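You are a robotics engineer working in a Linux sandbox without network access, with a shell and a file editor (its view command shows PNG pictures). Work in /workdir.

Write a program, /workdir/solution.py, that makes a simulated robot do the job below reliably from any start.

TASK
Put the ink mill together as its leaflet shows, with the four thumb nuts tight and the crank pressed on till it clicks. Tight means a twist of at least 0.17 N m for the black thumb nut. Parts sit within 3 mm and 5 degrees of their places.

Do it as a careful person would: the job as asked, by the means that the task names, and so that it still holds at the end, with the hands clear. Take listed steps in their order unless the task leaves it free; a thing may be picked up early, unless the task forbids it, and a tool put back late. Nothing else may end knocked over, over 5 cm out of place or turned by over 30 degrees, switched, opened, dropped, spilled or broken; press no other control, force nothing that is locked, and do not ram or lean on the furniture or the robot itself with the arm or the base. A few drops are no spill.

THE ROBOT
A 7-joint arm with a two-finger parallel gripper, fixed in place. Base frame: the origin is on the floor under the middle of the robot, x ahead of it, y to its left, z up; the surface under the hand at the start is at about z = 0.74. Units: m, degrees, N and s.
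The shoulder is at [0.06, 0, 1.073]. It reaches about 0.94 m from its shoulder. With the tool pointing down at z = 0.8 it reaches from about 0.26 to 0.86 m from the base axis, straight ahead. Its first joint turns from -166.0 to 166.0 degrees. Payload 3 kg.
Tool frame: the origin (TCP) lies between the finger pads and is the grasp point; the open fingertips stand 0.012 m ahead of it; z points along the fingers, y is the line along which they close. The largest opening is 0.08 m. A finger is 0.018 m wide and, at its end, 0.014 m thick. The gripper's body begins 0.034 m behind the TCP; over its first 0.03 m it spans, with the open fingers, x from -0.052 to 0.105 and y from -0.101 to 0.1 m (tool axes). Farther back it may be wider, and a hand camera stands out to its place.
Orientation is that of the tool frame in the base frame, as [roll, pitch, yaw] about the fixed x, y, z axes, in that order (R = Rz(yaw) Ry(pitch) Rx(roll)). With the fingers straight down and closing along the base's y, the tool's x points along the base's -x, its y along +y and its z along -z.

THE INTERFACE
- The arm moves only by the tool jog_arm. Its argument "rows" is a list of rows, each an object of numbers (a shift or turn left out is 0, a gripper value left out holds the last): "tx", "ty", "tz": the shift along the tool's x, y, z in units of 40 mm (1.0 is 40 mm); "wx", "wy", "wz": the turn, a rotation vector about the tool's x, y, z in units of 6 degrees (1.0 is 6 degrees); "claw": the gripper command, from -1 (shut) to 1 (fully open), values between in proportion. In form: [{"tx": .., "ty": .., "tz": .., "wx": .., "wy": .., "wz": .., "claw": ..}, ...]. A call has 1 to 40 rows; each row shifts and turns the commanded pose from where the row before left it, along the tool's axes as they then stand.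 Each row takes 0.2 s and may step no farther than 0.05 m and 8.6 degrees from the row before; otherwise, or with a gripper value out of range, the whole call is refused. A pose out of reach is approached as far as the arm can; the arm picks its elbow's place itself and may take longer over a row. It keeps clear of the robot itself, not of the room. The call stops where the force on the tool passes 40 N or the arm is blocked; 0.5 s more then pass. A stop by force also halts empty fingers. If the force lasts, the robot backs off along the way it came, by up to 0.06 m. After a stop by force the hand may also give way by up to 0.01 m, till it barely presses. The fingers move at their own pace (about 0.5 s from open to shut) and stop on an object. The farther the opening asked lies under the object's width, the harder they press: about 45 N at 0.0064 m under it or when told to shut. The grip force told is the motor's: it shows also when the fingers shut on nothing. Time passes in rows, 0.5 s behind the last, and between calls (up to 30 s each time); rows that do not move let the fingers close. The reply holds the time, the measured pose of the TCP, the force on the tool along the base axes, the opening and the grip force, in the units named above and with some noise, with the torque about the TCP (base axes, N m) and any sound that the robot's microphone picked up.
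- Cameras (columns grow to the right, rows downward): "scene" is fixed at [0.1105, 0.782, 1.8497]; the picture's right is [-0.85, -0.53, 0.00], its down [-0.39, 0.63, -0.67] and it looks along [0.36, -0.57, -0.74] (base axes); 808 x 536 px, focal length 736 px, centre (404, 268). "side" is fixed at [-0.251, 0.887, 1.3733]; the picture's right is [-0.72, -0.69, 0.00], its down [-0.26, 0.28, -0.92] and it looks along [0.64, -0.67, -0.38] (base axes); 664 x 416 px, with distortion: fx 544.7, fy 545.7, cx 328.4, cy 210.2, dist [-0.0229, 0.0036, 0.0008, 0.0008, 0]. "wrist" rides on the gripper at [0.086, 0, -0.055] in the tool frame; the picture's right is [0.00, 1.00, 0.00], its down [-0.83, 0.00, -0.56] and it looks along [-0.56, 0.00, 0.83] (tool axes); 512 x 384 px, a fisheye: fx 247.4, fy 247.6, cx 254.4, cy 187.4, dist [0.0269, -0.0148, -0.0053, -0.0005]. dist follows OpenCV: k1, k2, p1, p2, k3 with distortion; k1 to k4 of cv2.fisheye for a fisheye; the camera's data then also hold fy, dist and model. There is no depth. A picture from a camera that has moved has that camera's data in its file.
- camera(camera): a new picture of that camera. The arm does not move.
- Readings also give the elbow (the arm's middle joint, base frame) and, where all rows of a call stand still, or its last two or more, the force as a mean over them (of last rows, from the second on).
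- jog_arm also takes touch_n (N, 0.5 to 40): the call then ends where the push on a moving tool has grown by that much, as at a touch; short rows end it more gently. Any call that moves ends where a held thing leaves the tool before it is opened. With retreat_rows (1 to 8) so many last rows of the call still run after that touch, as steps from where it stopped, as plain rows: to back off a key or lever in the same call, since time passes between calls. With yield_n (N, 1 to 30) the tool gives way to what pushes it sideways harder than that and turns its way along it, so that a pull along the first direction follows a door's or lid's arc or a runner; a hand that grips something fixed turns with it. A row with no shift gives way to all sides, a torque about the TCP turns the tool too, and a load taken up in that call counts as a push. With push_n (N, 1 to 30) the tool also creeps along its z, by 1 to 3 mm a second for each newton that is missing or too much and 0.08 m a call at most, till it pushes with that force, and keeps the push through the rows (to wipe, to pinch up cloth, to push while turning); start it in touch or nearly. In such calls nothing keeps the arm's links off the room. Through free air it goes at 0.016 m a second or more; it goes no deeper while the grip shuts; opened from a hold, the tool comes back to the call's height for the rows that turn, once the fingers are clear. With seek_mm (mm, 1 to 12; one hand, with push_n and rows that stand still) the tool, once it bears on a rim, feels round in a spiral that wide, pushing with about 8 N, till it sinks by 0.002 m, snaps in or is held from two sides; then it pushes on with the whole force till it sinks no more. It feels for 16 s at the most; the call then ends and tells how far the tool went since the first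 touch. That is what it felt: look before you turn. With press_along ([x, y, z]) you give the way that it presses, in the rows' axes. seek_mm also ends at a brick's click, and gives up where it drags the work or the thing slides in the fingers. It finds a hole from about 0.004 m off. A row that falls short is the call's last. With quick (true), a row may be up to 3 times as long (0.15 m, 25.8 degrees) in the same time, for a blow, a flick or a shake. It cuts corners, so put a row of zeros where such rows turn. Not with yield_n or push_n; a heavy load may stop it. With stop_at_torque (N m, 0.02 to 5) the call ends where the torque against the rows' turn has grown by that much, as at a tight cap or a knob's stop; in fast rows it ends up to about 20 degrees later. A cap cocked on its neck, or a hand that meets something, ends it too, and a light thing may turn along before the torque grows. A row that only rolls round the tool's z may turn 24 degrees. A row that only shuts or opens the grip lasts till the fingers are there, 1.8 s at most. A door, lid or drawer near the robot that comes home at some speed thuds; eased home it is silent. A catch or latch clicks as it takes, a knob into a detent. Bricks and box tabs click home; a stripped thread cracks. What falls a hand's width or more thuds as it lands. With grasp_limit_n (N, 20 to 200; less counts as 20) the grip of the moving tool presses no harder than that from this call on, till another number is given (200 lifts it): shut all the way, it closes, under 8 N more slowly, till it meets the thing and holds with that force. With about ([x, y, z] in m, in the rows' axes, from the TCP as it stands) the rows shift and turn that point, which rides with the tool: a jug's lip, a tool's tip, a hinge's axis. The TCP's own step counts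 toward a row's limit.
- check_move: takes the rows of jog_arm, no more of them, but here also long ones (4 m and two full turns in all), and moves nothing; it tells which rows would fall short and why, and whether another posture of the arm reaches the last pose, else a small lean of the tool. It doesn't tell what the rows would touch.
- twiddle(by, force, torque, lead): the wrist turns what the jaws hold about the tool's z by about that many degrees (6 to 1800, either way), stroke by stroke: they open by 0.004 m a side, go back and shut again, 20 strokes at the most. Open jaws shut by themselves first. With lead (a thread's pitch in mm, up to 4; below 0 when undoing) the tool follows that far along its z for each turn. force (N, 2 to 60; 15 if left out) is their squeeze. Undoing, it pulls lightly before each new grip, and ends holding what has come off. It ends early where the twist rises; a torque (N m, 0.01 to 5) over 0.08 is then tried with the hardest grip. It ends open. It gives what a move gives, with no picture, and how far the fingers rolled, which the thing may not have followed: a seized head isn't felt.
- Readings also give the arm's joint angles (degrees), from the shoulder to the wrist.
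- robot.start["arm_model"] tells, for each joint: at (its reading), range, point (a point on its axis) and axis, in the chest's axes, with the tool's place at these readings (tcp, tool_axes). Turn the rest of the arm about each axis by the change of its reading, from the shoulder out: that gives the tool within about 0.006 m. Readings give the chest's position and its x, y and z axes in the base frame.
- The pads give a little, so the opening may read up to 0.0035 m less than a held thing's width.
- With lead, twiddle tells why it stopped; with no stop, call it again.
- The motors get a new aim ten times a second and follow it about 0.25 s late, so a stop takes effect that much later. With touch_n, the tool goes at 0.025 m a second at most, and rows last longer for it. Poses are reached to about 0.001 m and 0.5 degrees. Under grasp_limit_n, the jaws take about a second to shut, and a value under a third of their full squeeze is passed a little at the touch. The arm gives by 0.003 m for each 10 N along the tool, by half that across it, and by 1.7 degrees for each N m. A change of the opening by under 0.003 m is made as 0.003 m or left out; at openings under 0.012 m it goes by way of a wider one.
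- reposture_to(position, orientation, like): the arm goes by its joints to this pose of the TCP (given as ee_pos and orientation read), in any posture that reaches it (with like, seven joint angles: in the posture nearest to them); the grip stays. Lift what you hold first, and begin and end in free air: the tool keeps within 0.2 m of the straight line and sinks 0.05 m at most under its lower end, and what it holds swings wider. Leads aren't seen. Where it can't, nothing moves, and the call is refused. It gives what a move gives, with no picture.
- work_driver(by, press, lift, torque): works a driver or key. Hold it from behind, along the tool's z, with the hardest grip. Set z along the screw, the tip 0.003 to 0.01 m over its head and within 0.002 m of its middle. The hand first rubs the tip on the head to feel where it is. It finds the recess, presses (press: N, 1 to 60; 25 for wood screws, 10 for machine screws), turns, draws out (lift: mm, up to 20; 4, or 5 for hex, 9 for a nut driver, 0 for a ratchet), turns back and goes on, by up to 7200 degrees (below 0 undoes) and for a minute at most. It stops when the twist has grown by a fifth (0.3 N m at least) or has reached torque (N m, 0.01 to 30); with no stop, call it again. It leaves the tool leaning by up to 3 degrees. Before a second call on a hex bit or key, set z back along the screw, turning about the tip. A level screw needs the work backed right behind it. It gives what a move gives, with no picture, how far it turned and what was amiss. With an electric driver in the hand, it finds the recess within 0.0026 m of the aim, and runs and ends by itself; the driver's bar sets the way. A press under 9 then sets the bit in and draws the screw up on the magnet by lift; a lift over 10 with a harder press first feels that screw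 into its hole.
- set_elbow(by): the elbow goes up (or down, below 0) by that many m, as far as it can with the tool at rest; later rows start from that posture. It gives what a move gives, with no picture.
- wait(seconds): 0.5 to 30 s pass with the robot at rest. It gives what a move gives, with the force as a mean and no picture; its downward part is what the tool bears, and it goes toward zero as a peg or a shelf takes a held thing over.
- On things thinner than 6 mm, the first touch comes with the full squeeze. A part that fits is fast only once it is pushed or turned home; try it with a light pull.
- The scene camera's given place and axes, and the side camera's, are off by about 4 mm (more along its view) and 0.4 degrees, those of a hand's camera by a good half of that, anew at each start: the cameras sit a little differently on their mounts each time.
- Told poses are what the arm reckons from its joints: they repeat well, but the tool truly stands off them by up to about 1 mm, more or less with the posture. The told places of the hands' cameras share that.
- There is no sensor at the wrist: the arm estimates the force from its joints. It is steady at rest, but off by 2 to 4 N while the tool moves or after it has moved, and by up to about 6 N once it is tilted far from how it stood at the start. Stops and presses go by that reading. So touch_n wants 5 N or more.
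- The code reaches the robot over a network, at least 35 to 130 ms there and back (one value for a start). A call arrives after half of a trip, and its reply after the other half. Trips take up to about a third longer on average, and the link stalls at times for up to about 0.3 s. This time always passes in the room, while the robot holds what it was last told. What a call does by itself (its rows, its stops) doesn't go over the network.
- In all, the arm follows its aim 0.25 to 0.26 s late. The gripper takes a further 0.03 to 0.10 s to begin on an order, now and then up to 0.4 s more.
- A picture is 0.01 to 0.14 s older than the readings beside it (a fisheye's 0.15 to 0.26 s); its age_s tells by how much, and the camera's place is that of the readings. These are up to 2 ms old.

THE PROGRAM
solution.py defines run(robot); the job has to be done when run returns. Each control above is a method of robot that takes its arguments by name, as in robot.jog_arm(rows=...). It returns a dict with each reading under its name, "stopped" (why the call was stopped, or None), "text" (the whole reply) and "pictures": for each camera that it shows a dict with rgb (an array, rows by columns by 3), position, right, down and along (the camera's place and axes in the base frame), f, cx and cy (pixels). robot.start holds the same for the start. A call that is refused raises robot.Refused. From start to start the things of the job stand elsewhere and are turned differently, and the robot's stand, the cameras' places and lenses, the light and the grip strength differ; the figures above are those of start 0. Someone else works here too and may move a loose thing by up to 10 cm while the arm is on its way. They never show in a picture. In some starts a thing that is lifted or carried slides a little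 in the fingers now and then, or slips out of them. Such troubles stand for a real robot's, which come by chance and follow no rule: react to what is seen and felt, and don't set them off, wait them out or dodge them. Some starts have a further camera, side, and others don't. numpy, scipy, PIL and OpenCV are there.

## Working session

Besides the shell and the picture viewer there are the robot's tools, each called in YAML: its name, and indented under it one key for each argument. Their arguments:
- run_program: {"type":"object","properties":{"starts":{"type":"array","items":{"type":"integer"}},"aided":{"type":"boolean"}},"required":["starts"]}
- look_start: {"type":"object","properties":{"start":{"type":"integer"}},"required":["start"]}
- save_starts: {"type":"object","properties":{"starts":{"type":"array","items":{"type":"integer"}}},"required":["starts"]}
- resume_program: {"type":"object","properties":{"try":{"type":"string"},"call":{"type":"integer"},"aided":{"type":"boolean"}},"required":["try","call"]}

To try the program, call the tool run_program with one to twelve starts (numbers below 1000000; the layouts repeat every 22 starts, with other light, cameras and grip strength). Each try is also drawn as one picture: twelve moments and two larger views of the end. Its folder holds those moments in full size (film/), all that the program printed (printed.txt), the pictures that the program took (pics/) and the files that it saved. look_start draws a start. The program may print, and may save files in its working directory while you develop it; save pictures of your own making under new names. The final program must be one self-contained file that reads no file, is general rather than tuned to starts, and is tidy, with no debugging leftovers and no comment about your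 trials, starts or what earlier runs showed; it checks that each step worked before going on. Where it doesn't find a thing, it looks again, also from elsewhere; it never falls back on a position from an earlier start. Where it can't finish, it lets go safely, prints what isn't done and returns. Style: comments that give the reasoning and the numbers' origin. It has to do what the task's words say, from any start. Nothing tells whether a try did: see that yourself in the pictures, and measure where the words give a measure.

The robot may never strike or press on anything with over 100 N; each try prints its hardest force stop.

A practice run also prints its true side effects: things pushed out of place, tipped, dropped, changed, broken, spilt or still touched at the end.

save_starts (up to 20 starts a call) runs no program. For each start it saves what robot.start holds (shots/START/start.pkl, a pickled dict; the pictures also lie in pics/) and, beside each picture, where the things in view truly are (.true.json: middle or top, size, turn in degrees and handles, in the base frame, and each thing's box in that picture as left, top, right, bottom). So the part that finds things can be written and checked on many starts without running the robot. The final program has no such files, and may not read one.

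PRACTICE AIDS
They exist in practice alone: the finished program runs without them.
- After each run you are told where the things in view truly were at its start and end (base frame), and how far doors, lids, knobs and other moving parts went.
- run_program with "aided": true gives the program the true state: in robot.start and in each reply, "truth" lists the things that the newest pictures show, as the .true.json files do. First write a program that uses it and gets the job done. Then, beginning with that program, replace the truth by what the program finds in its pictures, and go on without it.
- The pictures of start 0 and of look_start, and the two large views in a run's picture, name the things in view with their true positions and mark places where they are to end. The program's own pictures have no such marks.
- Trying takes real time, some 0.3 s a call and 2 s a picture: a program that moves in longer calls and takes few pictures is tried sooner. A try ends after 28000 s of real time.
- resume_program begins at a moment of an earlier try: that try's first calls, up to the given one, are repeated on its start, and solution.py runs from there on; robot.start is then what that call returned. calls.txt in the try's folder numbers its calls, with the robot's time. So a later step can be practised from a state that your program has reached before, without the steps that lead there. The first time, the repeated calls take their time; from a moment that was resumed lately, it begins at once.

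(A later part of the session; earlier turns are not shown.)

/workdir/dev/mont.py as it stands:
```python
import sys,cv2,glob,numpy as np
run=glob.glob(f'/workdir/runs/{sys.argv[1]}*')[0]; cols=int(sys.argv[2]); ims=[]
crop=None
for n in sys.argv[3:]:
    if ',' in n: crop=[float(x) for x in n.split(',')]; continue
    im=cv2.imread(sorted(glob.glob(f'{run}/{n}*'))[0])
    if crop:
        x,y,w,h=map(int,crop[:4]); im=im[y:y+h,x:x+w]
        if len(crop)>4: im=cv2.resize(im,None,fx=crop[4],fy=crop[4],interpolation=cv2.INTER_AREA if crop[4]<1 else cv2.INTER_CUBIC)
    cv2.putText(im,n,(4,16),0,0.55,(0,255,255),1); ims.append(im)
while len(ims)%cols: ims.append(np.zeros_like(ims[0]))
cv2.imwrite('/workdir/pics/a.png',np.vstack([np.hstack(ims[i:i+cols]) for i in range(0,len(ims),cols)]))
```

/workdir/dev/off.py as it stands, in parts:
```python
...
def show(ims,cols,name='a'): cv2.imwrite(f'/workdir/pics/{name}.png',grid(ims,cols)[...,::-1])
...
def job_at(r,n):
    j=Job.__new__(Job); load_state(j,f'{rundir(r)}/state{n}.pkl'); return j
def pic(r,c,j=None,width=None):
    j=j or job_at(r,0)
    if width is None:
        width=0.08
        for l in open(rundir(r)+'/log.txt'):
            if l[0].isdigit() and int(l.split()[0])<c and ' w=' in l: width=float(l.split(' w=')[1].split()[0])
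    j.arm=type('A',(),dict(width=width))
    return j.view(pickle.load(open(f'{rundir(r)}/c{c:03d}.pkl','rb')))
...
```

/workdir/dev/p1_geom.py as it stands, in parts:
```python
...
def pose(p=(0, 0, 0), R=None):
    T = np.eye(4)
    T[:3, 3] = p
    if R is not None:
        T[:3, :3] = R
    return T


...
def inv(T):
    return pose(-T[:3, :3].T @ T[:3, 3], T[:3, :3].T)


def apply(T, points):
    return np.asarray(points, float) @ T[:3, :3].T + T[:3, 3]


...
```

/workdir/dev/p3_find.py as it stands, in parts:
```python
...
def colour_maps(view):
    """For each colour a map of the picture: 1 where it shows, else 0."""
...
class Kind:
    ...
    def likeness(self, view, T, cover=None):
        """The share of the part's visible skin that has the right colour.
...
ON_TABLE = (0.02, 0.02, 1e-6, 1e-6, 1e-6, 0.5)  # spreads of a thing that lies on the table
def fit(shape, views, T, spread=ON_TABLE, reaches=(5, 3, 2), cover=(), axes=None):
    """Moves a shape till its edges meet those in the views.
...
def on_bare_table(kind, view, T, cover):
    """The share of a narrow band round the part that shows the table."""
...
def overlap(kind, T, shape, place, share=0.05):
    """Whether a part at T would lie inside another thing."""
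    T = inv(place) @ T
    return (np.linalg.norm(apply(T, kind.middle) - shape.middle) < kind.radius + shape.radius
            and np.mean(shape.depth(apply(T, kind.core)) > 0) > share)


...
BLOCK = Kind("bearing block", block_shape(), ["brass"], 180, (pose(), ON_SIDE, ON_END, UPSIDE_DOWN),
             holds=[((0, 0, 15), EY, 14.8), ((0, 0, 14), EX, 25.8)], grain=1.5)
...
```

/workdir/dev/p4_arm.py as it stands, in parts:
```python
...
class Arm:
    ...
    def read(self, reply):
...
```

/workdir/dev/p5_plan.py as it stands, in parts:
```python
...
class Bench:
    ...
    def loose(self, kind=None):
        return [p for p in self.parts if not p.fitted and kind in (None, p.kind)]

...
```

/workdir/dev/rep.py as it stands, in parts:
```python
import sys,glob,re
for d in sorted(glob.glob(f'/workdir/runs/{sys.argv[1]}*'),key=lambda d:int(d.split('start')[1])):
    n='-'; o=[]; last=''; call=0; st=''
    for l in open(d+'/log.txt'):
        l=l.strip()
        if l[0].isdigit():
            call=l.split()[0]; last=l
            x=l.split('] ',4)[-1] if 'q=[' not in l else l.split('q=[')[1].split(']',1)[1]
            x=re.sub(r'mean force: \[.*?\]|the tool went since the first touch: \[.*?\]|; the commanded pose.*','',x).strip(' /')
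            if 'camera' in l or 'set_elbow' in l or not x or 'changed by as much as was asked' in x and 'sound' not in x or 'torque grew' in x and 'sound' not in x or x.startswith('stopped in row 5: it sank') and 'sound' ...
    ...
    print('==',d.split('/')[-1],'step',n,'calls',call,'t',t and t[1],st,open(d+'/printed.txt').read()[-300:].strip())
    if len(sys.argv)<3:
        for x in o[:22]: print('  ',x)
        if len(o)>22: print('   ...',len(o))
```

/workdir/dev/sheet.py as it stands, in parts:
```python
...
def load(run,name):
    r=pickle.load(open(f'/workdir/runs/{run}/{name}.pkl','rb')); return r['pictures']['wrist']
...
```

```bash
cd /workdir/dev; python rep.py 013
```

```text
== 013_start0 step 18 calls 666 t 1255.2  cal0.565 nut2200 nut2180 nut2200 nut2200 
   3/73 MISS it isn't where it was
   3/75 found bearing block 0.781 [-0.119 0.151 8.67e-05] [-1.57e-11 -4.09e-12 1]
   3/75 TROUBLE it isn't where it was
   4/98: stopped in row 5: the held thing left the tool
   4/99 MISS it slipped out of the fingers
   4/101 found bearing block 0.868 [-0.118 0.156 8.9e-05] [-3.04e-12 3.5e-12 1]
   4/101 TROUBLE it slipped out of the fingers
   5/121 take 2.67 True 0.0148 0.032 [0.746 -6.5 0.759 -0.287 -12.8 37] skew 8 [2.6 0 19.3]
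   6/138 take 5.91 True 0.0148 0.041 [0.746 6.07 0.768 -25.6 -3.83 31.9] skew 25.8 [-3.41 1.11e-13 29.5]
   6/143 in hand 0.0136 0.521 [-1.9 0.9 1.2 | -0.2 -0.1 0.3] 0.785 [-2.5 0.3 1.7 | -3.2 -0.5 -0.5] SLID
   9/197 in hand 0.0558 0.698 [0.5 0.1 0.2 | 0.0 0.0 0.5] 0.822 [0.2 -0.1 0.8 | -0.5 0.5 0.4] SLID
   12/295 not tight 1.5e+03 -0.045 [0 0.125 -0.0351 0.095 0.0649 0.055 0.0851 0.125 0.135 0.095 0.125 0.065 0.065 0.115]
   12/314: stops so far: 1, the hardest at 40 N / stopped in row 1: the force on the tool passed its limit at 40 N (the readings are from after the stop)
   12/315: stops so far: 1, the hardest at 40 N
   12/316: stops so far: 1, the hardest at 40 N / stopped in row 1: the held thing left the tool
   12/317: stops so far: 1, the hardest at 40 N
   12/318: stops so far: 1, the hardest at 40 N
   12/319: stops so far: 1, the hardest at 40 N
   13/321: stops so far: 1, the hardest at 40 N
   13/323: stops so far: 1, the hardest at 40 N
   13/324: stops so far: 1, the hardest at 40 N
   13/325: stops so far: 1, the hardest at 40 N
   ... 323
== 013_start7 step 6 calls 283 t 484.8  cal0.645 Not done: bearing block it isn't where it was
   5/104 MISS it isn't where it was
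   5/106 found bearing block 0.738 [0.137 0.00815 8.58e-05] [-2.65e-12 -1.65e-12 1]
   5/106 TROUBLE it isn't where it was
   5/108 MISS it isn't where it was
   5/110 found bearing block 0.777 [0.138 0.00793 8.68e-05] [4.87e-12 -6.26e-12 1]
   5/110 found bearing block 0.362 [-0.0281 -0.193 0.0131] [-1 -5.54e-12 1.08e-11]
   5/110 TROUBLE it isn't where it was
   5/112 MISS it isn't where it was
   5/126 TROUBLE it isn't where it was
   5/130 take 4.82 False 0.0148 0.041 [0.848 26.1 0.763 -4.81 -22.7 17.8] skew 28 [5.86 -5.55e-14 22.5]
   6/215 MISS it isn't where it was
   6/217 found white roller 0.59 [-0.131 -0.165 0.0185] [-1.11e-14 -1.26e-11 1]
   6/217 TROUBLE it isn't where it was
== 013_start9 step 18 calls 711 t 1216.3  cal0.756 nut2180 nut2170 nut2170 nut2170 
   0/28 in hand 0.0533 0.503 [0.1 0.2 -0.4 | -0.2 -0.0 0.2] 0.715 [-1.5 -0.2 1.5 | -0.0 -0.5 -0.6] SLID
   2/57 MISS it isn't where it was
   2/59 found bearing block 0.909 [-0.223 0.232 -0.000304] [1.45e-11 -9.66e-12 1]
   2/59 TROUBLE it isn't where it was
   3/79: stopped in row 5: the held thing left the tool
   3/80 MISS it slipped out of the fingers
   3/82 found bearing block 0.787 [0.056 0.395 -0.000478] [-4.72e-12 -6.47e-12 1]
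   3/82 TROUBLE it slipped out of the fingers
   3/88: stopped in row 4: the held thing left the tool
   3/89 MISS it slipped out of the fingers
   3/91 found bearing block 0.826 [0.056 0.393 -0.000476] [-9.51e-12 -6.78e-12 1]
   3/91 TROUBLE it slipped out of the fingers
   11/236: stopped in row 5: the held thing left the tool
   11/237 MISS it slipped out of the fingers
   11/239 found cap bar 0.952 [-0.322 0.105 -0.000165] [-7.15e-11 -2.03e-10 1]
   11/239 TROUBLE it slipped out of the fingers
   18/586 TROUBLE the fingers don't get hold of it
   18/593 in hand 0.0133 0.599 [-2.1 -0.3 1.9 | 0.2 -0.1 -1.1] 0.738 [-1.6 -0.2 0.6 | 0.9 -3.3 -1.2] SLID
   18/706: heard: snap / stopped in row 5: it sank and bears again, or is held from two sides
   18/708 clicks 0
== 013_start13 step 16 calls 772 t 1311.1  cal0.745 nut2180 nut2170 nut2180 nut2180 Not done: hopper none is to be seen
   4/88: stopped in row 5: the held thing left the tool
   4/89 MISS it slipped out of the fingers
   4/91 found bearing block 0.767 [0.117 -0.0574 7.8e-05] [1.41e-13 -7.48e-12 1]
   4/91 TROUBLE it slipped out of the fingers
   10/188 gone thumb nut (0.199) [-0.192 0.0976 -0.000155]
   14/472 take 2.55 False 0.0234 0.039 [0.743 -5.66 0.76 -11.4 -5.74 155] skew 8 [-2.52 2.78e-14 19.8]
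   14/503: stops so far: 1, the hardest at 44 N / stopped in row 2: the force on the tool passed its limit at 44 N (the readings are from after the stop)
   14/504: stops so far: 1, the hardest at 44 N / stopped in row 5: it sank and bears again, or is held from two sides
   14/505: stops so far: 1, the hardest at 44 N
   14/505 TROUBLE it doesn't go in
   14/506: stops so far: 1, the hardest at 44 N
   14/508: stops so far: 1, the hardest at 44 N
   14/509 in hand 0.0221 0.289 [-0.1 -0.1 0.2 | -0.0 0.0 -0.0] 0.746 [0.4 1.0 6.1 | 0.2 -1.1 0.0] SLID
   14/510: stops so far: 1, the hardest at 44 N
   14/512: stops so far: 1, the hardest at 44 N
   14/513: stops so far: 1, the hardest at 44 N
   14/514: stops so far: 1, the hardest at 44 N
   14/515: stops so far: 1, the hardest at 44 N
   14/516: stops so far: 1, the hardest at 44 N
   14/518: stops so far: 1, the hardest at 44 N / stopped in row 5: it sank and bears again, or is held from two sides
   14/519: stops so far: 1, the hardest at 44 N
   14/520: stops so far: 1, the hardest at 44 N
   ... 232
```

```bash
cd /workdir/dev; python - <<'E'
s=open('rep.py').read()
s=s.replace("x=re.sub(r'mean force","x=re.sub(r'stops so far: \\d+, the hardest at \\d+ N|mean force")
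s=s.replace("for x in o[:22]","for x in o[:40]").replace("len(o)>22","len(o)>40")
s=s.replace("    if len(sys.argv)<3:","    if len(sys.argv)>2: o=[x for x in o if x.split('/')[0]!='-' and int(x.split('/')[0])>=int(sys.argv[2])]\n    if 1:")
open('rep.py','w').write(s)
open('lg.py','w').write('''import sys,glob,re
d=glob.glob(f'/workdir/runs/{sys.argv[1]}')[0]; a,b=int(sys.argv[2]),int(sys.argv[3]); c=0
for l in open(d+'/log.txt'):
    if l[0].isdigit(): c=int(l.split()[0])
    if a<=c<=b and not l.startswith('# picture') and not l.endswith('camera\\n'):
        l=re.sub(r'jog_arm |stops so far: \\d+, the hardest at \\d+ N|mean force: \\[.*?\\]|; the commanded pose.*| t=[\\d.]+| e=[\\d.]+'+('' if 'q' in sys.argv else r'| q=\\[.*?\\]'),'',l.rstrip())
        if '#' not in sys.argv or l[0]=='#': print(l.replace(', ',' ').replace('the force on the tool changed by as much as was asked','touch')[:230])
''')
E
python rep.py 013_start0 12; python rep.py 013_start13 14; python lg.py 013_start0 305 322
```

```text
== 013_start0 step 18 calls 666 t 1255.2  cal0.565 nut2200 nut2180 nut2200 nut2200 
   12/295 not tight 1.5e+03 -0.045 [0 0.125 -0.0351 0.095 0.0649 0.055 0.0851 0.125 0.135 0.095 0.125 0.065 0.065 0.115]
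   12/314: stopped in row 1: the force on the tool passed its limit at 40 N (the readings are from after the stop)
   12/316: stopped in row 1: the held thing left the tool
   14/402 in hand 0.0228 0.553 [0.2 0.6 0.4 | 0.0 0.0 -0.0] 0.78 [-0.8 0.7 1.2 | 0.2 -2.2 -0.0] SLID
   14/451 not tight 1.21e+03 -0.0791 [0 0.0696 0.119 0.138 0.0689 0.089 -0.000844 0.128 -0.0113 0.0792 0.0183 0.00905 -0.0409 -0.0603]
   15/506 in hand 0.0224 0.61 [0.4 0.1 -0.2 | -0.0 -0.1 0.0] 0.771 [-0.5 0.1 0.6 | 0.2 -2.0 0.0] SLID
   15/532 not tight 208 0.000624 [0 0.0298 0.0297 -0.0405 -0.0201 -0.0698 -0.0502 -0.0104 -0.0505 -0.1 -0.14 -0.0803 -0.0802 0.00968]
   16/587 take 4.89 False 0.042 0.056 [0.877 17.1 0.778 -40.8 -44 137] skew 1.65e-15 [-30.1 -1.45e-08 24.4]
   16/594 in hand 0.0411 0.528 [0.2 0.0 -0.1 | -0.0 -0.1 -0.5] 0.82 [0.5 0.4 -0.2 | 3.4 -1.3 -1.4] SLID
   16/606 in hand 0.0411 0.601 [-3.2 0.5 3.7 | 0.2 0.2 -0.1] 0.793 [-3.3 0.6 4.6 | -0.2 -2.0 -0.2] SLID
   18/661: heard: snap /  / stopped in row 5: it sank and bears again, or is held from two sides
   18/663 clicks 0
   18/665 seated 0.587 -0.709 (0.889 1) [0.7 0.7 -0.7 | 0.6 0.3 -0.6]
== 013_start13 step 16 calls 772 t 1311.1  cal0.745 nut2180 nut2170 nut2180 nut2180 Not done: hopper none is to be seen
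   14/472 take 2.55 False 0.0234 0.039 [0.743 -5.66 0.76 -11.4 -5.74 155] skew 8 [-2.52 2.78e-14 19.8]
   14/503: stopped in row 2: the force on the tool passed its limit at 44 N (the readings are from after the stop)
   14/505 TROUBLE it doesn't go in
   14/509 in hand 0.0221 0.289 [-0.1 -0.1 0.2 | -0.0 0.0 -0.0] 0.746 [0.4 1.0 6.1 | 0.2 -1.1 0.0] SLID
   15/586 found thumb nut 0.914 [-0.195 0.0977 -0.000156] [-6.02e-12 6.39e-12 1]
   16/666: stopped in row 4: the held thing left the tool
   16/666 MISS it slipped out of the fingers
   16/680 TROUBLE it slipped out of the fingers
   16/695 found hopper 0.334 [0.102 0.592 -0.000477] [1.08e-12 -1.72e-11 1]
   16/698 MISS it isn't where it was
   16/700 found hopper 0.356 [0.0865 0.243 0.0358] [1.23e-11 -5.03e-12 -1]
   16/700 TROUBLE it isn't where it was
   16/702 MISS it isn't where it was
   16/705 found hopper 0.352 [0.0895 0.225 0.0358] [-1.88e-13 -1.36e-12 -1]
   16/705 TROUBLE it isn't where it was
   16/707 MISS it isn't where it was
   16/723 found hopper 0.363 [0.0851 0.221 0.0358] [2.5e-11 2.02e-11 -1]
   16/723 TROUBLE it isn't where it was
   16/725 MISS it isn't where it was
   16/727 found hopper 0.431 [0.0916 0.223 0.0358] [7.09e-14 -1.69e-12 -1]
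   16/727 TROUBLE it isn't where it was
   16/729 MISS it isn't where it was
   16/731 found hopper 0.398 [0.0925 0.224 0.0358] [-9.09e-13 -4.37e-12 -1]
   16/731 TROUBLE it isn't where it was
   16/733 MISS it isn't where it was
   16/735 found hopper 0.335 [0.0898 0.224 0.0358] [-1.31e-12 -2.33e-12 -1]
   16/735 TROUBLE it isn't where it was
   16/737 MISS it isn't where it was
   16/739 found hopper 0.358 [0.0893 0.224 0.0358] [2.47e-13 -3.19e-12 -1]
   16/739 TROUBLE it isn't where it was
   16/741 MISS it isn't where it was
   16/756 TROUBLE it isn't where it was
   16/771 TROUBLE none is to be seen
305 ((rows 13) (stop_at_torque 0.3)) p=[0.6009 -0.0748 0.8358] F=[4.3 -3.0 1.3] M=[-0.05 -0.02 -0.13] w=0.0235 g=17.7
# stroke 170 -90 2.07e+03 True -0.13 0.0235
306 ((rows 1)) p=[0.6009 -0.0748 0.8358] F=[-0.2 0.2 0.6] M=[-0.1 -0.03 -0.11] w=0.0292 g=0.0 
307 ((rows 14)) p=[0.6002 -0.0731 0.8368] F=[-0.9 -0.8 1.5] M=[0.07 0.03 -0.16] w=0.0292 g=0.0
308 ((rows 2)) p=[0.6006 -0.073 0.8358] F=[-0.3 -0.2 1.2] M=[-0.04 0.12 -0.1] w=0.0292 g=0.0
309 ((rows 1)) p=[0.6007 -0.0729 0.8358] F=[-0.3 -0.3 1.6] M=[-0.01 0.09 -0.11] w=0.0235 g=18.0 
310 ((rows 33) (stop_at_torque 0.3)) p=[0.6008 -0.0737 0.8358] F=[-0.2 -1.2 1.1] M=[0.0 -0.12 -0.17] w=0.0231 g=17.9 stopped in row 18: the torque grew by the amount asked
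# stroke 170 -90 2.2e+03 False -0.17 0.0231
311 ((rows 1)) p=[0.6009 -0.0737 0.8358] F=[-0.8 -0.8 1.3] M=[-0.06 -0.18 0.0] w=0.0289 g=0.1 
312 ((rows 1)) p=[0.6008 -0.0737 0.8358] F=[-0.9 -0.9 1.3] M=[-0.05 -0.19 0.0] w=0.0289 g=0.1
313 ((rows 2)) p=[0.6001 -0.0728 0.8357] F=[-0.2 -1.1 1.0] M=[0.02 -0.13 -0.02] w=0.0289 g=0.0
314 ((rows 1)) p=[0.6007 -0.0737 0.8359] F=[0.2 -0.6 1.2] M=[-0.05 -0.07 -0.01] w=0.032 g=3.9  /  / stopped in row 1: the force on the tool passed its limit at 40 N (the readings are from after the stop)
315 ((rows 1)) p=[0.6008 -0.0736 0.8359] F=[-0.7 -1.4 1.4] M=[-0.05 -0.23 0.22] w=0.0231 g=17.0 
316 ((rows 1)) p=[0.6008 -0.0736 0.8359] F=[1.1 -1.4 0.4] M=[-0.19 0.02 0.36] w=0.0228 g=42.7  / stopped in row 1: the held thing left the tool
317 ((rows 1)) p=[0.6008 -0.0736 0.8359] F=[-0.8 0.1 1.8] M=[0.17 -0.13 0.37] w=0.0228 g=43.0 
# tight 2.2e+03 -0.0401 0.0796 [0 0.261 0.401 0.41]
318 ((rows 1)) p=[0.6008 -0.0736 0.8359] F=[0.0 -0.7 1.5] M=[-0.04 -0.12 0.02] w=0.0296 g=0.1  / 
319 ((rows 6)) p=[0.6012 -0.074 0.8814] F=[-1.1 0.1 0.9] M=[-0.08 -0.14 -0.02] w=0.0296 g=0.2 
# frame 0.741 [-0.3 -0.7 0.3 | -0.0 0.0 -0.0]
# seated 0.663 0.358 (0.986 1) [0.3 -0.2 0.4 | 0.1 0.9 -0.0]
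# ======== step 13 call 320 cpu 99.8
321 ((rows 18)) p=[0.6113 0.1433 0.8095] F=[-0.3 0.7 1.9] M=[0.04 0.02 -0.06] w=0.0367 g=0.1 
# close look thumb nut 0.982 [-0.8 1.5 0.0 | -0.0 -0.0 -0.0]
# take 0.377 True 0.0234 0.037 [0.57 14.7 0.754 0 -0 -74.8] skew 8.51e-07 [-1.21e-09 -2.15e-07 14.5]
```

```bash
cd /workdir/dev; python lg.py 013_start13 495 510; python lg.py 013_start13 660 668; python mont.py 013_start13 3 0,0,1024,768,0.6 s499 s509held s698 
```

```text
# in hand 0.0221 0.385 [-0.3 -0.2 0.1 | 0.0 0.0 -0.0] 0.381 [2.4 -0.5 -1.4 | 0.8 3.1 -0.0]
# frame 0.743 [-0.4 -0.1 1.1 | -0.0 0.0 0.1]
496 ((rows 2)) p=[0.7334 -0.174 0.8561] F=[3.8 -1.4 14.0] M=[0.15 -0.27 0.18] w=0.0221 g=42.1
# in hand 0.0221 0.335 [-0.3 0.0 -0.1 | 0.0 0.0 -0.0] 0.384 [-1.5 -0.2 0.7 | 1.5 0.4 -0.0]
# frame 0.775 [-0.4 0.3 0.2 | 0.0 0.0 0.0]
498 ((rows 4)) p=[0.7312 -0.1743 0.8528] F=[-4.9 -0.3 25.6] M=[0.06 -0.11 0.14] w=0.0221 g=41.8
499 ((rows 2)) p=[0.7312 -0.1743 0.8528] F=[-10.6 -0.2 33.0] M=[0.04 -0.07 0.12] w=0.0221 g=42.3
500 ((rows 2)) p=[0.7321 -0.1741 0.8497] F=[-8.8 -2.8 34.7] M=[0.04 -0.17 0.1] w=0.0221 g=42.0
501 ((rows 2)) p=[0.7326 -0.1744 0.849] F=[-10.4 -2.6 35.6] M=[0.06 -0.13 0.05] w=0.0221 g=41.7
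502 ((rows 2)) p=[0.7325 -0.1743 0.849] F=[-9.5 -3.7 36.5] M=[0.02 -0.09 0.06] w=0.0221 g=42.0
503 ((rows 5) (touch_n 6)) p=[0.7326 -0.1744 0.849] F=[-7.0 0.5 6.0] M=[0.1 -0.16 0.17] w=0.0221 g=42.0  / stopped in row 2: the force on the tool passed its limit at 44 N (the readings are from after the stop)
# felt 12.9 [-0.5 -0.9 -13.0 | 0.3 -0.0 0.2] [-7 0.5 6]
504 ((rows 5) (push_n 8) (press_along (0.00557 0.000846 1)) (seek_mm 3)) p=[0.7324 -0.1743 0.849] F=[-1.0 -1.1 3.4] M=[0.15 -0.21 0.04] w=0.0221 g=42.2  / the tool went since the first touch: [-0.0002 0.0 0.0] /  / stopped in row 
# sought 12.9 [-0.3 -0.8 -13.0 | 0.4 -0.5 0.7] [-1 -1.1 3.4]
505 ((rows 3)) p=[0.7324 -0.1743 0.8491] F=[2.0 -1.8 -4.8] M=[0.13 -0.27 0.03] w=0.0221 g=41.7 
# TROUBLE it doesn't go in
506 ((rows 2)) p=[0.7325 -0.1745 0.8569] F=[0.1 -1.9 2.0] M=[0.31 0.02 0.11] w=0.0221 g=41.7 
# in hand 0.0221 0.248 [0.6 -0.3 0.4 | 0.0 0.0 0.0] 0.358 [-3.7 1.6 -0.9 | 0.1 -4.1 -0.0]
# frame 0.682 [-1.8 0.2 -1.1 | -0.0 0.0 -0.0]
508 ((rows 2)) p=[0.7312 -0.1726 0.8523] F=[1.0 -1.4 2.0] M=[0.26 0.07 0.12] w=0.0221 g=41.9 
# in hand 0.0221 0.289 [-0.1 -0.1 0.2 | -0.0 0.0 -0.0] 0.746 [0.4 1.0 6.1 | 0.2 -1.1 0.0] SLID
# frame 0.908 [-0.1 0.5 0.1 | 0.0 -0.0 0.0]
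510 ((rows 2)) p=[0.7338 -0.1739 0.8583] F=[0.0 -1.1 0.8] M=[0.21 0.04 -0.01] w=0.0221 g=42.5 
# close look hopper 0.754 [0.7 -0.0 -0.0 | -0.0 -0.0 -0.1]
# take 0.303 True 0.042 0.056 [0.729 7.33 0.773 0 -0 117] skew 1.19e-15 [2.85e-09 1.07e-08 33]
661 ((rows 2)) p=[0.783 0.0933 0.8184] F=[-0.5 -1.9 3.7] M=[0.35 -0.17 0.02] w=0.0557 g=0.1 
662 ((rows 10) (touch_n 6)) p=[0.7833 0.0936 0.7733] F=[-0.8 -2.2 -0.3] M=[0.3 -0.2 0.11] w=0.0557 g=0.1 
663 ((rows 1)) p=[0.783 0.0936 0.7729] F=[-0.3 -2.3 -0.1] M=[0.39 -0.03 0.05] w=0.0426 g=42.3  / 
# gripped 0.0426 [-0.7 -0.1 0.1 | 0.0 -0.0 -0.0]
664 ((rows 5)) p=[0.7834 0.0934 0.813] F=[0.0 -0.6 0.8] M=[0.2 0.01 0.03] w=0.0426 g=42.2 
# in hand 0.0426 0.914 [-0.4 0.1 1.0 | -0.0 -0.1 0.1] 0.916 [-0.5 0.1 1.0 | -0.0 -0.1 0.1]
666 ((rows 14)) p=[0.7817 0.0901 0.9083] F=[0.1 -0.4 0.4] M=[0.11 -0.05 -0.01] w=0.0 g=32.7  / stopped in row 4: the held thing left the tool
# MISS it slipped out of the fingers
667 ((rows 18)) p=[0.774 0.0895 0.9404] F=[0.9 -0.7 0.2] M=[0.35 0.04 0.07] w=0.08 g=0.0 
# found hopper 0.314 [0.0916 0.223 0.0358] [2.18e-13 -5.05e-13 -1]Traceback (most recent call last):
  File "/workdir/dev/mont.py", line 6, in <module>
    im=cv2.imread(sorted(glob.glob(f'{run}/{n}*'))[0])
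                  ~~~~~~~~~~~~~~~~~~~~~~~~~~~~~~~~^^^
IndexError: list index out of range
```

```bash
cd /workdir/dev; python lg.py 013_start13 476 494 '#'; ls ../runs/013_start13/s4[789]* ../runs/013_start13/s50* | xargs -n1 basename | tr '\n' ' '; cat > t.py <<'E'
from off import *
j=job_at('013_start13',14)
ims=[]
for c in (477,481,487,492,495,509,668,700):
    try: ims.append(np.clip(pic('013_start13',c,j).rgb*1.3,0,255).astype(np.uint8))
    except Exception as e: print(c,e)
show(ims,3)
E
python t.py
```

```text
# in hand 0.0234 0.603 [0.6 0.1 -0.2 | 0.1 -0.0 0.0] 0.678 [0.7 0.5 -0.2 | 1.7 -0.3 0.3]
# in hand 0.0234 0.754 [-0.0 -0.0 0.1 | 0.1 -0.0 0.1] 0.835 [-0.4 0.3 0.4 | 2.6 -0.4 0.5]
# elbow 0.0923
# close look thumb nut 0.95 [-3.0 1.5 -0.0 | -0.0 -0.0 4.1]
# take 0.402 True 0.0234 0.037 [0.537 10.9 0.755 0 -0 22.1] skew 0.0831 [0.0808 -4.16e-13 14.5]
# gripped 0.0227 [-0.8 -0.2 -0.5 | -0.2 0.1 -0.1]
# in hand 0.0227 0.848 [-0.2 0.1 0.5 | 0.0 -0.0 0.0] 0.914 [-0.8 0.1 0.9 | 0.1 -1.1 0.0]
# in hand 0.0221 0.305 [-0.1 -0.5 0.4 | 0.0 0.0 -0.0] 0.405 [3.1 -0.9 -1.6 | 1.1 3.4 -0.1]
# frame 0.762 [-0.6 -0.1 0.9 | -0.0 0.0 0.1]
s470in.jpg s472near.jpg s477held.jpg s479held.jpg s486near.jpg s491held.jpg s493held.jpg s495held.jpg s497held.jpg s507held.jpg s509held.jpg 481 [Errno 2] No such file or directory: '/workdir/runs/013_start13/c481.pkl'
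487 [Errno 2] No such file or directory: '/workdir/runs/013_start13/c487.pkl'
492 [Errno 2] No such file or directory: '/workdir/runs/013_start13/c492.pkl'
```

```bash
cd /workdir/dev; python - <<'E'
import cv2,numpy as np
d='../runs/013_start13/'
a=[cv2.imread(d+n+'.jpg')[250:700,290:740] for n in ('s491held','s493held','s509held')]
import pickle
b=[cv2.resize(np.clip(pickle.load(open(d+f'c{c}.pkl','rb'))['rgb'][...,::-1]*1.3,0,255).astype(np.uint8),(675,506),interpolation=cv2.INTER_CUBIC) for c in (668,700)]
cv2.imwrite('../pics/a.png',np.vstack([np.hstack(a),np.hstack(b)]))
E
```

```text
(no output)
```

View /workdir/pics/a.png

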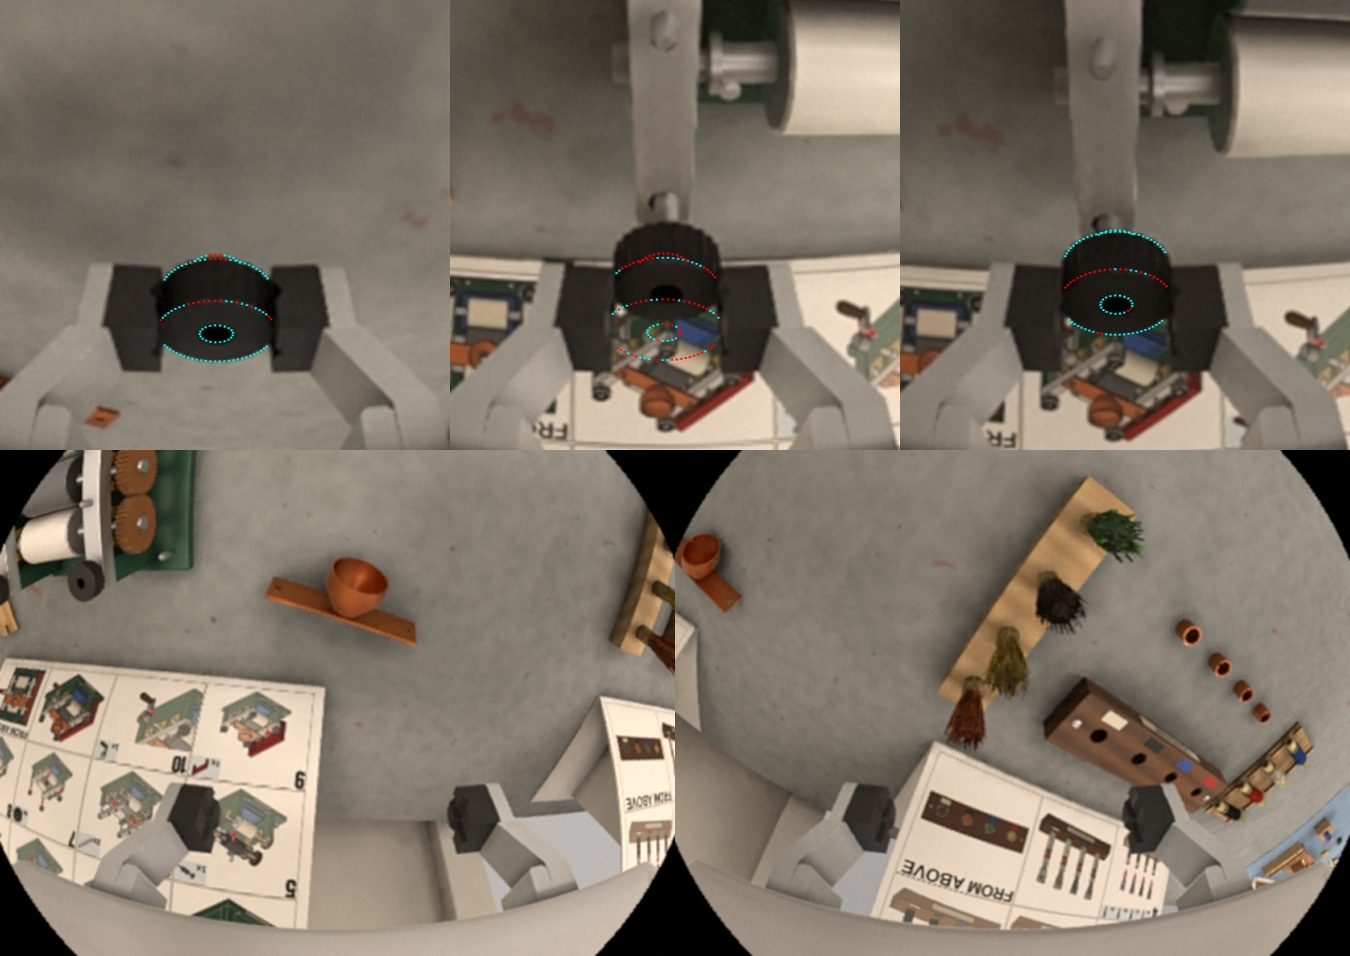

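```bash
cd /workdir/dev; python lg.py 013_start7 102 283 '#' | grep -v -E "in hand|gripped|frame|elbow" | grep -v -E "found .* 0\.[23]" | cut -c1-120 | head -60; python mont.py 013_start7 3 0,0,1024,768,0.6 s104 s108 s112 s128 s215 s283 2>&1 | tail -1;  ls ../runs/013_start7/s*near* | xargs -n1 basename | tr '\n' ' '
```

```text
# seated 0.903 -0.61 (0.796 0.762) [0.5 -0.5 -0.6 | -0.5 -0.8 -0.3]
# ======== step 5 call 102 cpu 30.2
# close look bearing block 0 [-0.9 -0.6 -0.0 | -0.0 -0.0 -0.0]
# MISS it isn't where it was
# found bearing block 0.738 [0.137 0.00815 8.58e-05] [-2.65e-12 -1.65e-12 1]
# TROUBLE it isn't where it was
# close look bearing block 0 [-1.2 0.5 -0.0 | 0.0 -0.0 0.1]
# MISS it isn't where it was
# found bearing block 0.777 [0.138 0.00793 8.68e-05] [4.87e-12 -6.26e-12 1]
# TROUBLE it isn't where it was
# close look bearing block 0 [-2.1 0.6 -0.0 | 0.0 -0.0 1.2]
# MISS it isn't where it was
# TROUBLE it isn't where it was
# close look bearing block 0.721 [1.7 0.4 -0.0 | -0.0 0.0 -0.7]
# close look bearing block 0.706 [-1.4 -1.5 -0.0 | 0.0 -0.0 0.3]
# take 4.82 False 0.0148 0.041 [0.848 26.1 0.763 -4.81 -22.7 17.8] skew 28 [5.86 -5.55e-14 22.5]
# close look bearing block 0.869 [1.9 0.8 -0.0 | 0.0 0.0 0.2]
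# take 0.556 True 0.0148 0.029 [0.581 12.4 0.755 0 -0 29.3] skew 0.412 [-0.00569 1.67e-13 15]
# felt 0.123 [0.7 0.1 -0.1 | -0.2 0.2 0.0] [-0.1 1.3 -0.1]
# seated 0.901 -0.368 (0.804 0.761) [-0.5 0.1 -0.4 | -0.5 -1.0 0.2]
# ======== step 6 call 160 cpu 50.1
# close look drive roller 0.64 [-0.4 -0.4 -0.0 | -0.0 -0.0 0.1]
# take 2.73e-18 False 0.055 0.069 [0.788 15.4 0.785 0 -0 28.8] skew 7.55e-16 [-1.77e-11 -2.79e-08 21.5]
# close look white roller 0.561 [0.2 -0.1 -0.0 | -0.0 0.0 -0.3]
# take 1.16 False 0.055 0.069 [0.845 17.6 0.788 8.75 -18 25.9] skew 4.06e-15 [8.16 -1.71e-08 22.4]
# close look guard 0.78 [-0.2 -0.6 -0.0 | 0.0 -0.0 -0.1]
# take 1.69 False 0.0158 0.03 [0.872 6.33 0.818 7.01 -29.2 13.5] skew 1.85e-15 [38.9 -1.59e-08 67.5]
# close look white roller 0.686 [-0.8 -0.3 -0.0 | -0.0 0.0 -0.5]
# take 0.3 False 0.055 0.069 [0.737 13.2 0.785 0 -0 30.9] skew 1.52e-15 [-8.55e-12 -1.93e-08 21.5]
# close look white roller 0.0646 [8.7 -4.9 0.0 | -0.0 -0.0 -1.6]
# MISS it isn't where it was
# found white roller 0.59 [-0.131 -0.165 0.0185] [-1.11e-14 -1.26e-11 1]
# TROUBLE it isn't where it was
# close look white roller 0.667 [0.1 -1.7 -0.0 | -0.0 0.0 -0.8]
# take 3.59e-27 False 0.0364 0.05 [0.641 13 0.762 0 -0 121] skew 5.99e-24 [4 -4.44e-13 4]
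# close look white roller 0.841 [8.1 -0.2 0.0 | 0.0 -0.0 -0.1]
# take 0.00938 False 0.0364 0.05 [0.629 12.4 0.761 0 -0 121] skew 0.0921 [4 -1.11e-13 4]
# close look white roller 0.819 [-0.5 -0.5 -0.0 | -0.0 0.0 0.0]
# take 0.01 False 0.0364 0.05 [0.621 12.1 0.761 0 -0 122] skew 0.0906 [3.99 -1.11e-13 4.01]
# close look white roller 0.838 [-0.6 0.0 -0.0 | -0.0 0.0 0.0]
# take 0.0206 False 0.0364 0.05 [0.621 12.1 0.761 0 -0 122] skew 0.19 [3.99 1.11e-13 4.01]
# close look white roller 0.805 [-0.5 0.1 -0.0 | 0.0 -0.0 -0.0]
# take 0.0099 False 0.0364 0.05 [0.621 12.1 0.761 0 -0 122] skew 0.0896 [3.99 5.55e-13 4.01]
IndexError: list index out of range
s022near.jpg s040near.jpg s057near.jpg s072near.jpg s086near.jpg s104near.jpg s108near.jpg s112near.jpg s128near.jpg s130near.jpg s144near.jpg s162near.jpg s175near.jpg s189near.jpg s202near.jpg s215near.jpg s219near.jpg s232near.jpg s245near.jpg s258near.jpg s271near.jpg 
```

```bash
cd /workdir/dev; python mont.py 013_start7 2 100,50,824,618,0.8 s104near s112near s130near s215near
```

```text
(no output)
```

View /workdir/pics/a.png

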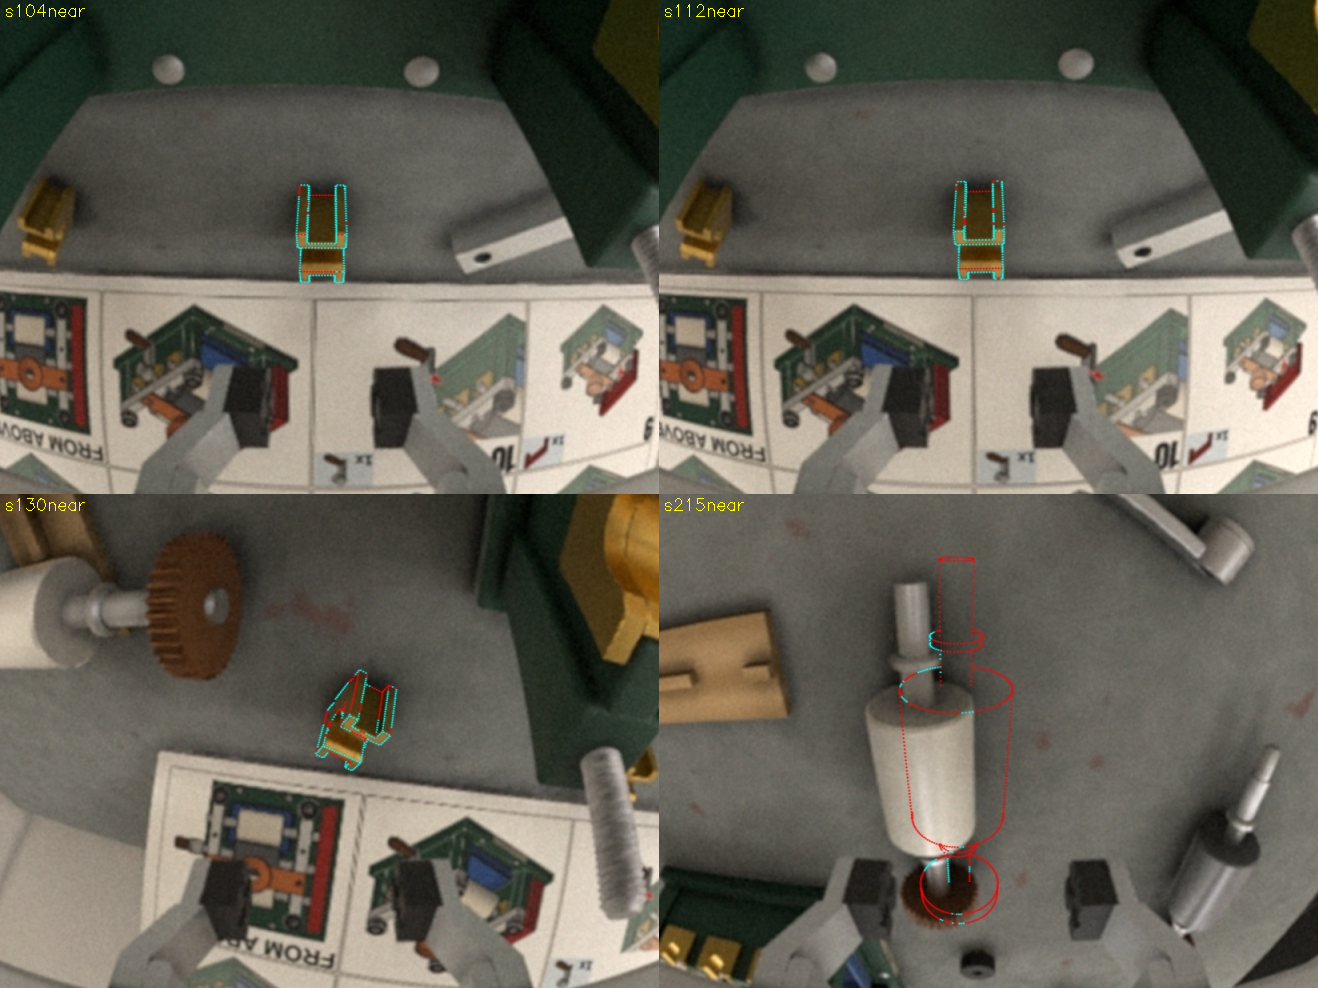

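```bash
cd /workdir/dev; cat > t.py <<'E'
from off import *
j=job_at('013_start7',5); B=j.bench
v=pic('013_start7',104,j)
p=min(B.loose(BLOCK),key=lambda p:np.linalg.norm(apply(inv(B.frame.T),p.T[:3,3])-(0.137,0.008,0)))
cover=B.cover(p)
print(apply(inv(B.frame.T),p.T[:3,3]),apply(inv(B.frame.T),B.parts[1].T[:3,3]),apply(inv(B.frame.T),v.eye))
T,s=fit(BLOCK.shape,[v],p.T,ON_TABLE,(14,8,4,2),cover); print(s,[overlap(BLOCK,T,*c) for c in cover],BLOCK.likeness(v,T,cover),on_bare_table(BLOCK,v,T,cover))
m=colour_maps(v); show([np.clip(v.rgb*1.3,0,255).astype(np.uint8)]+[np.dstack([m[k]*255]*3).astype(np.uint8) for k in ('brass','table')],3)
E
python t.py
```

```text
[0.14 0.01 0.  ] [ 0.19 -0.    0.  ] [0.03 0.01 0.1 ]
0.8541754268358658 [np.False_, np.False_, np.False_, np.False_, np.False_, np.False_, np.False_, np.False_, np.False_, np.False_, np.False_, np.False_, np.False_, np.False_, np.False_, np.False_, np.False_, np.False_, np.False_, np.False_, np.False_] (np.float64(0.0), np.float64(1.0)) 0.011111111111111112
```

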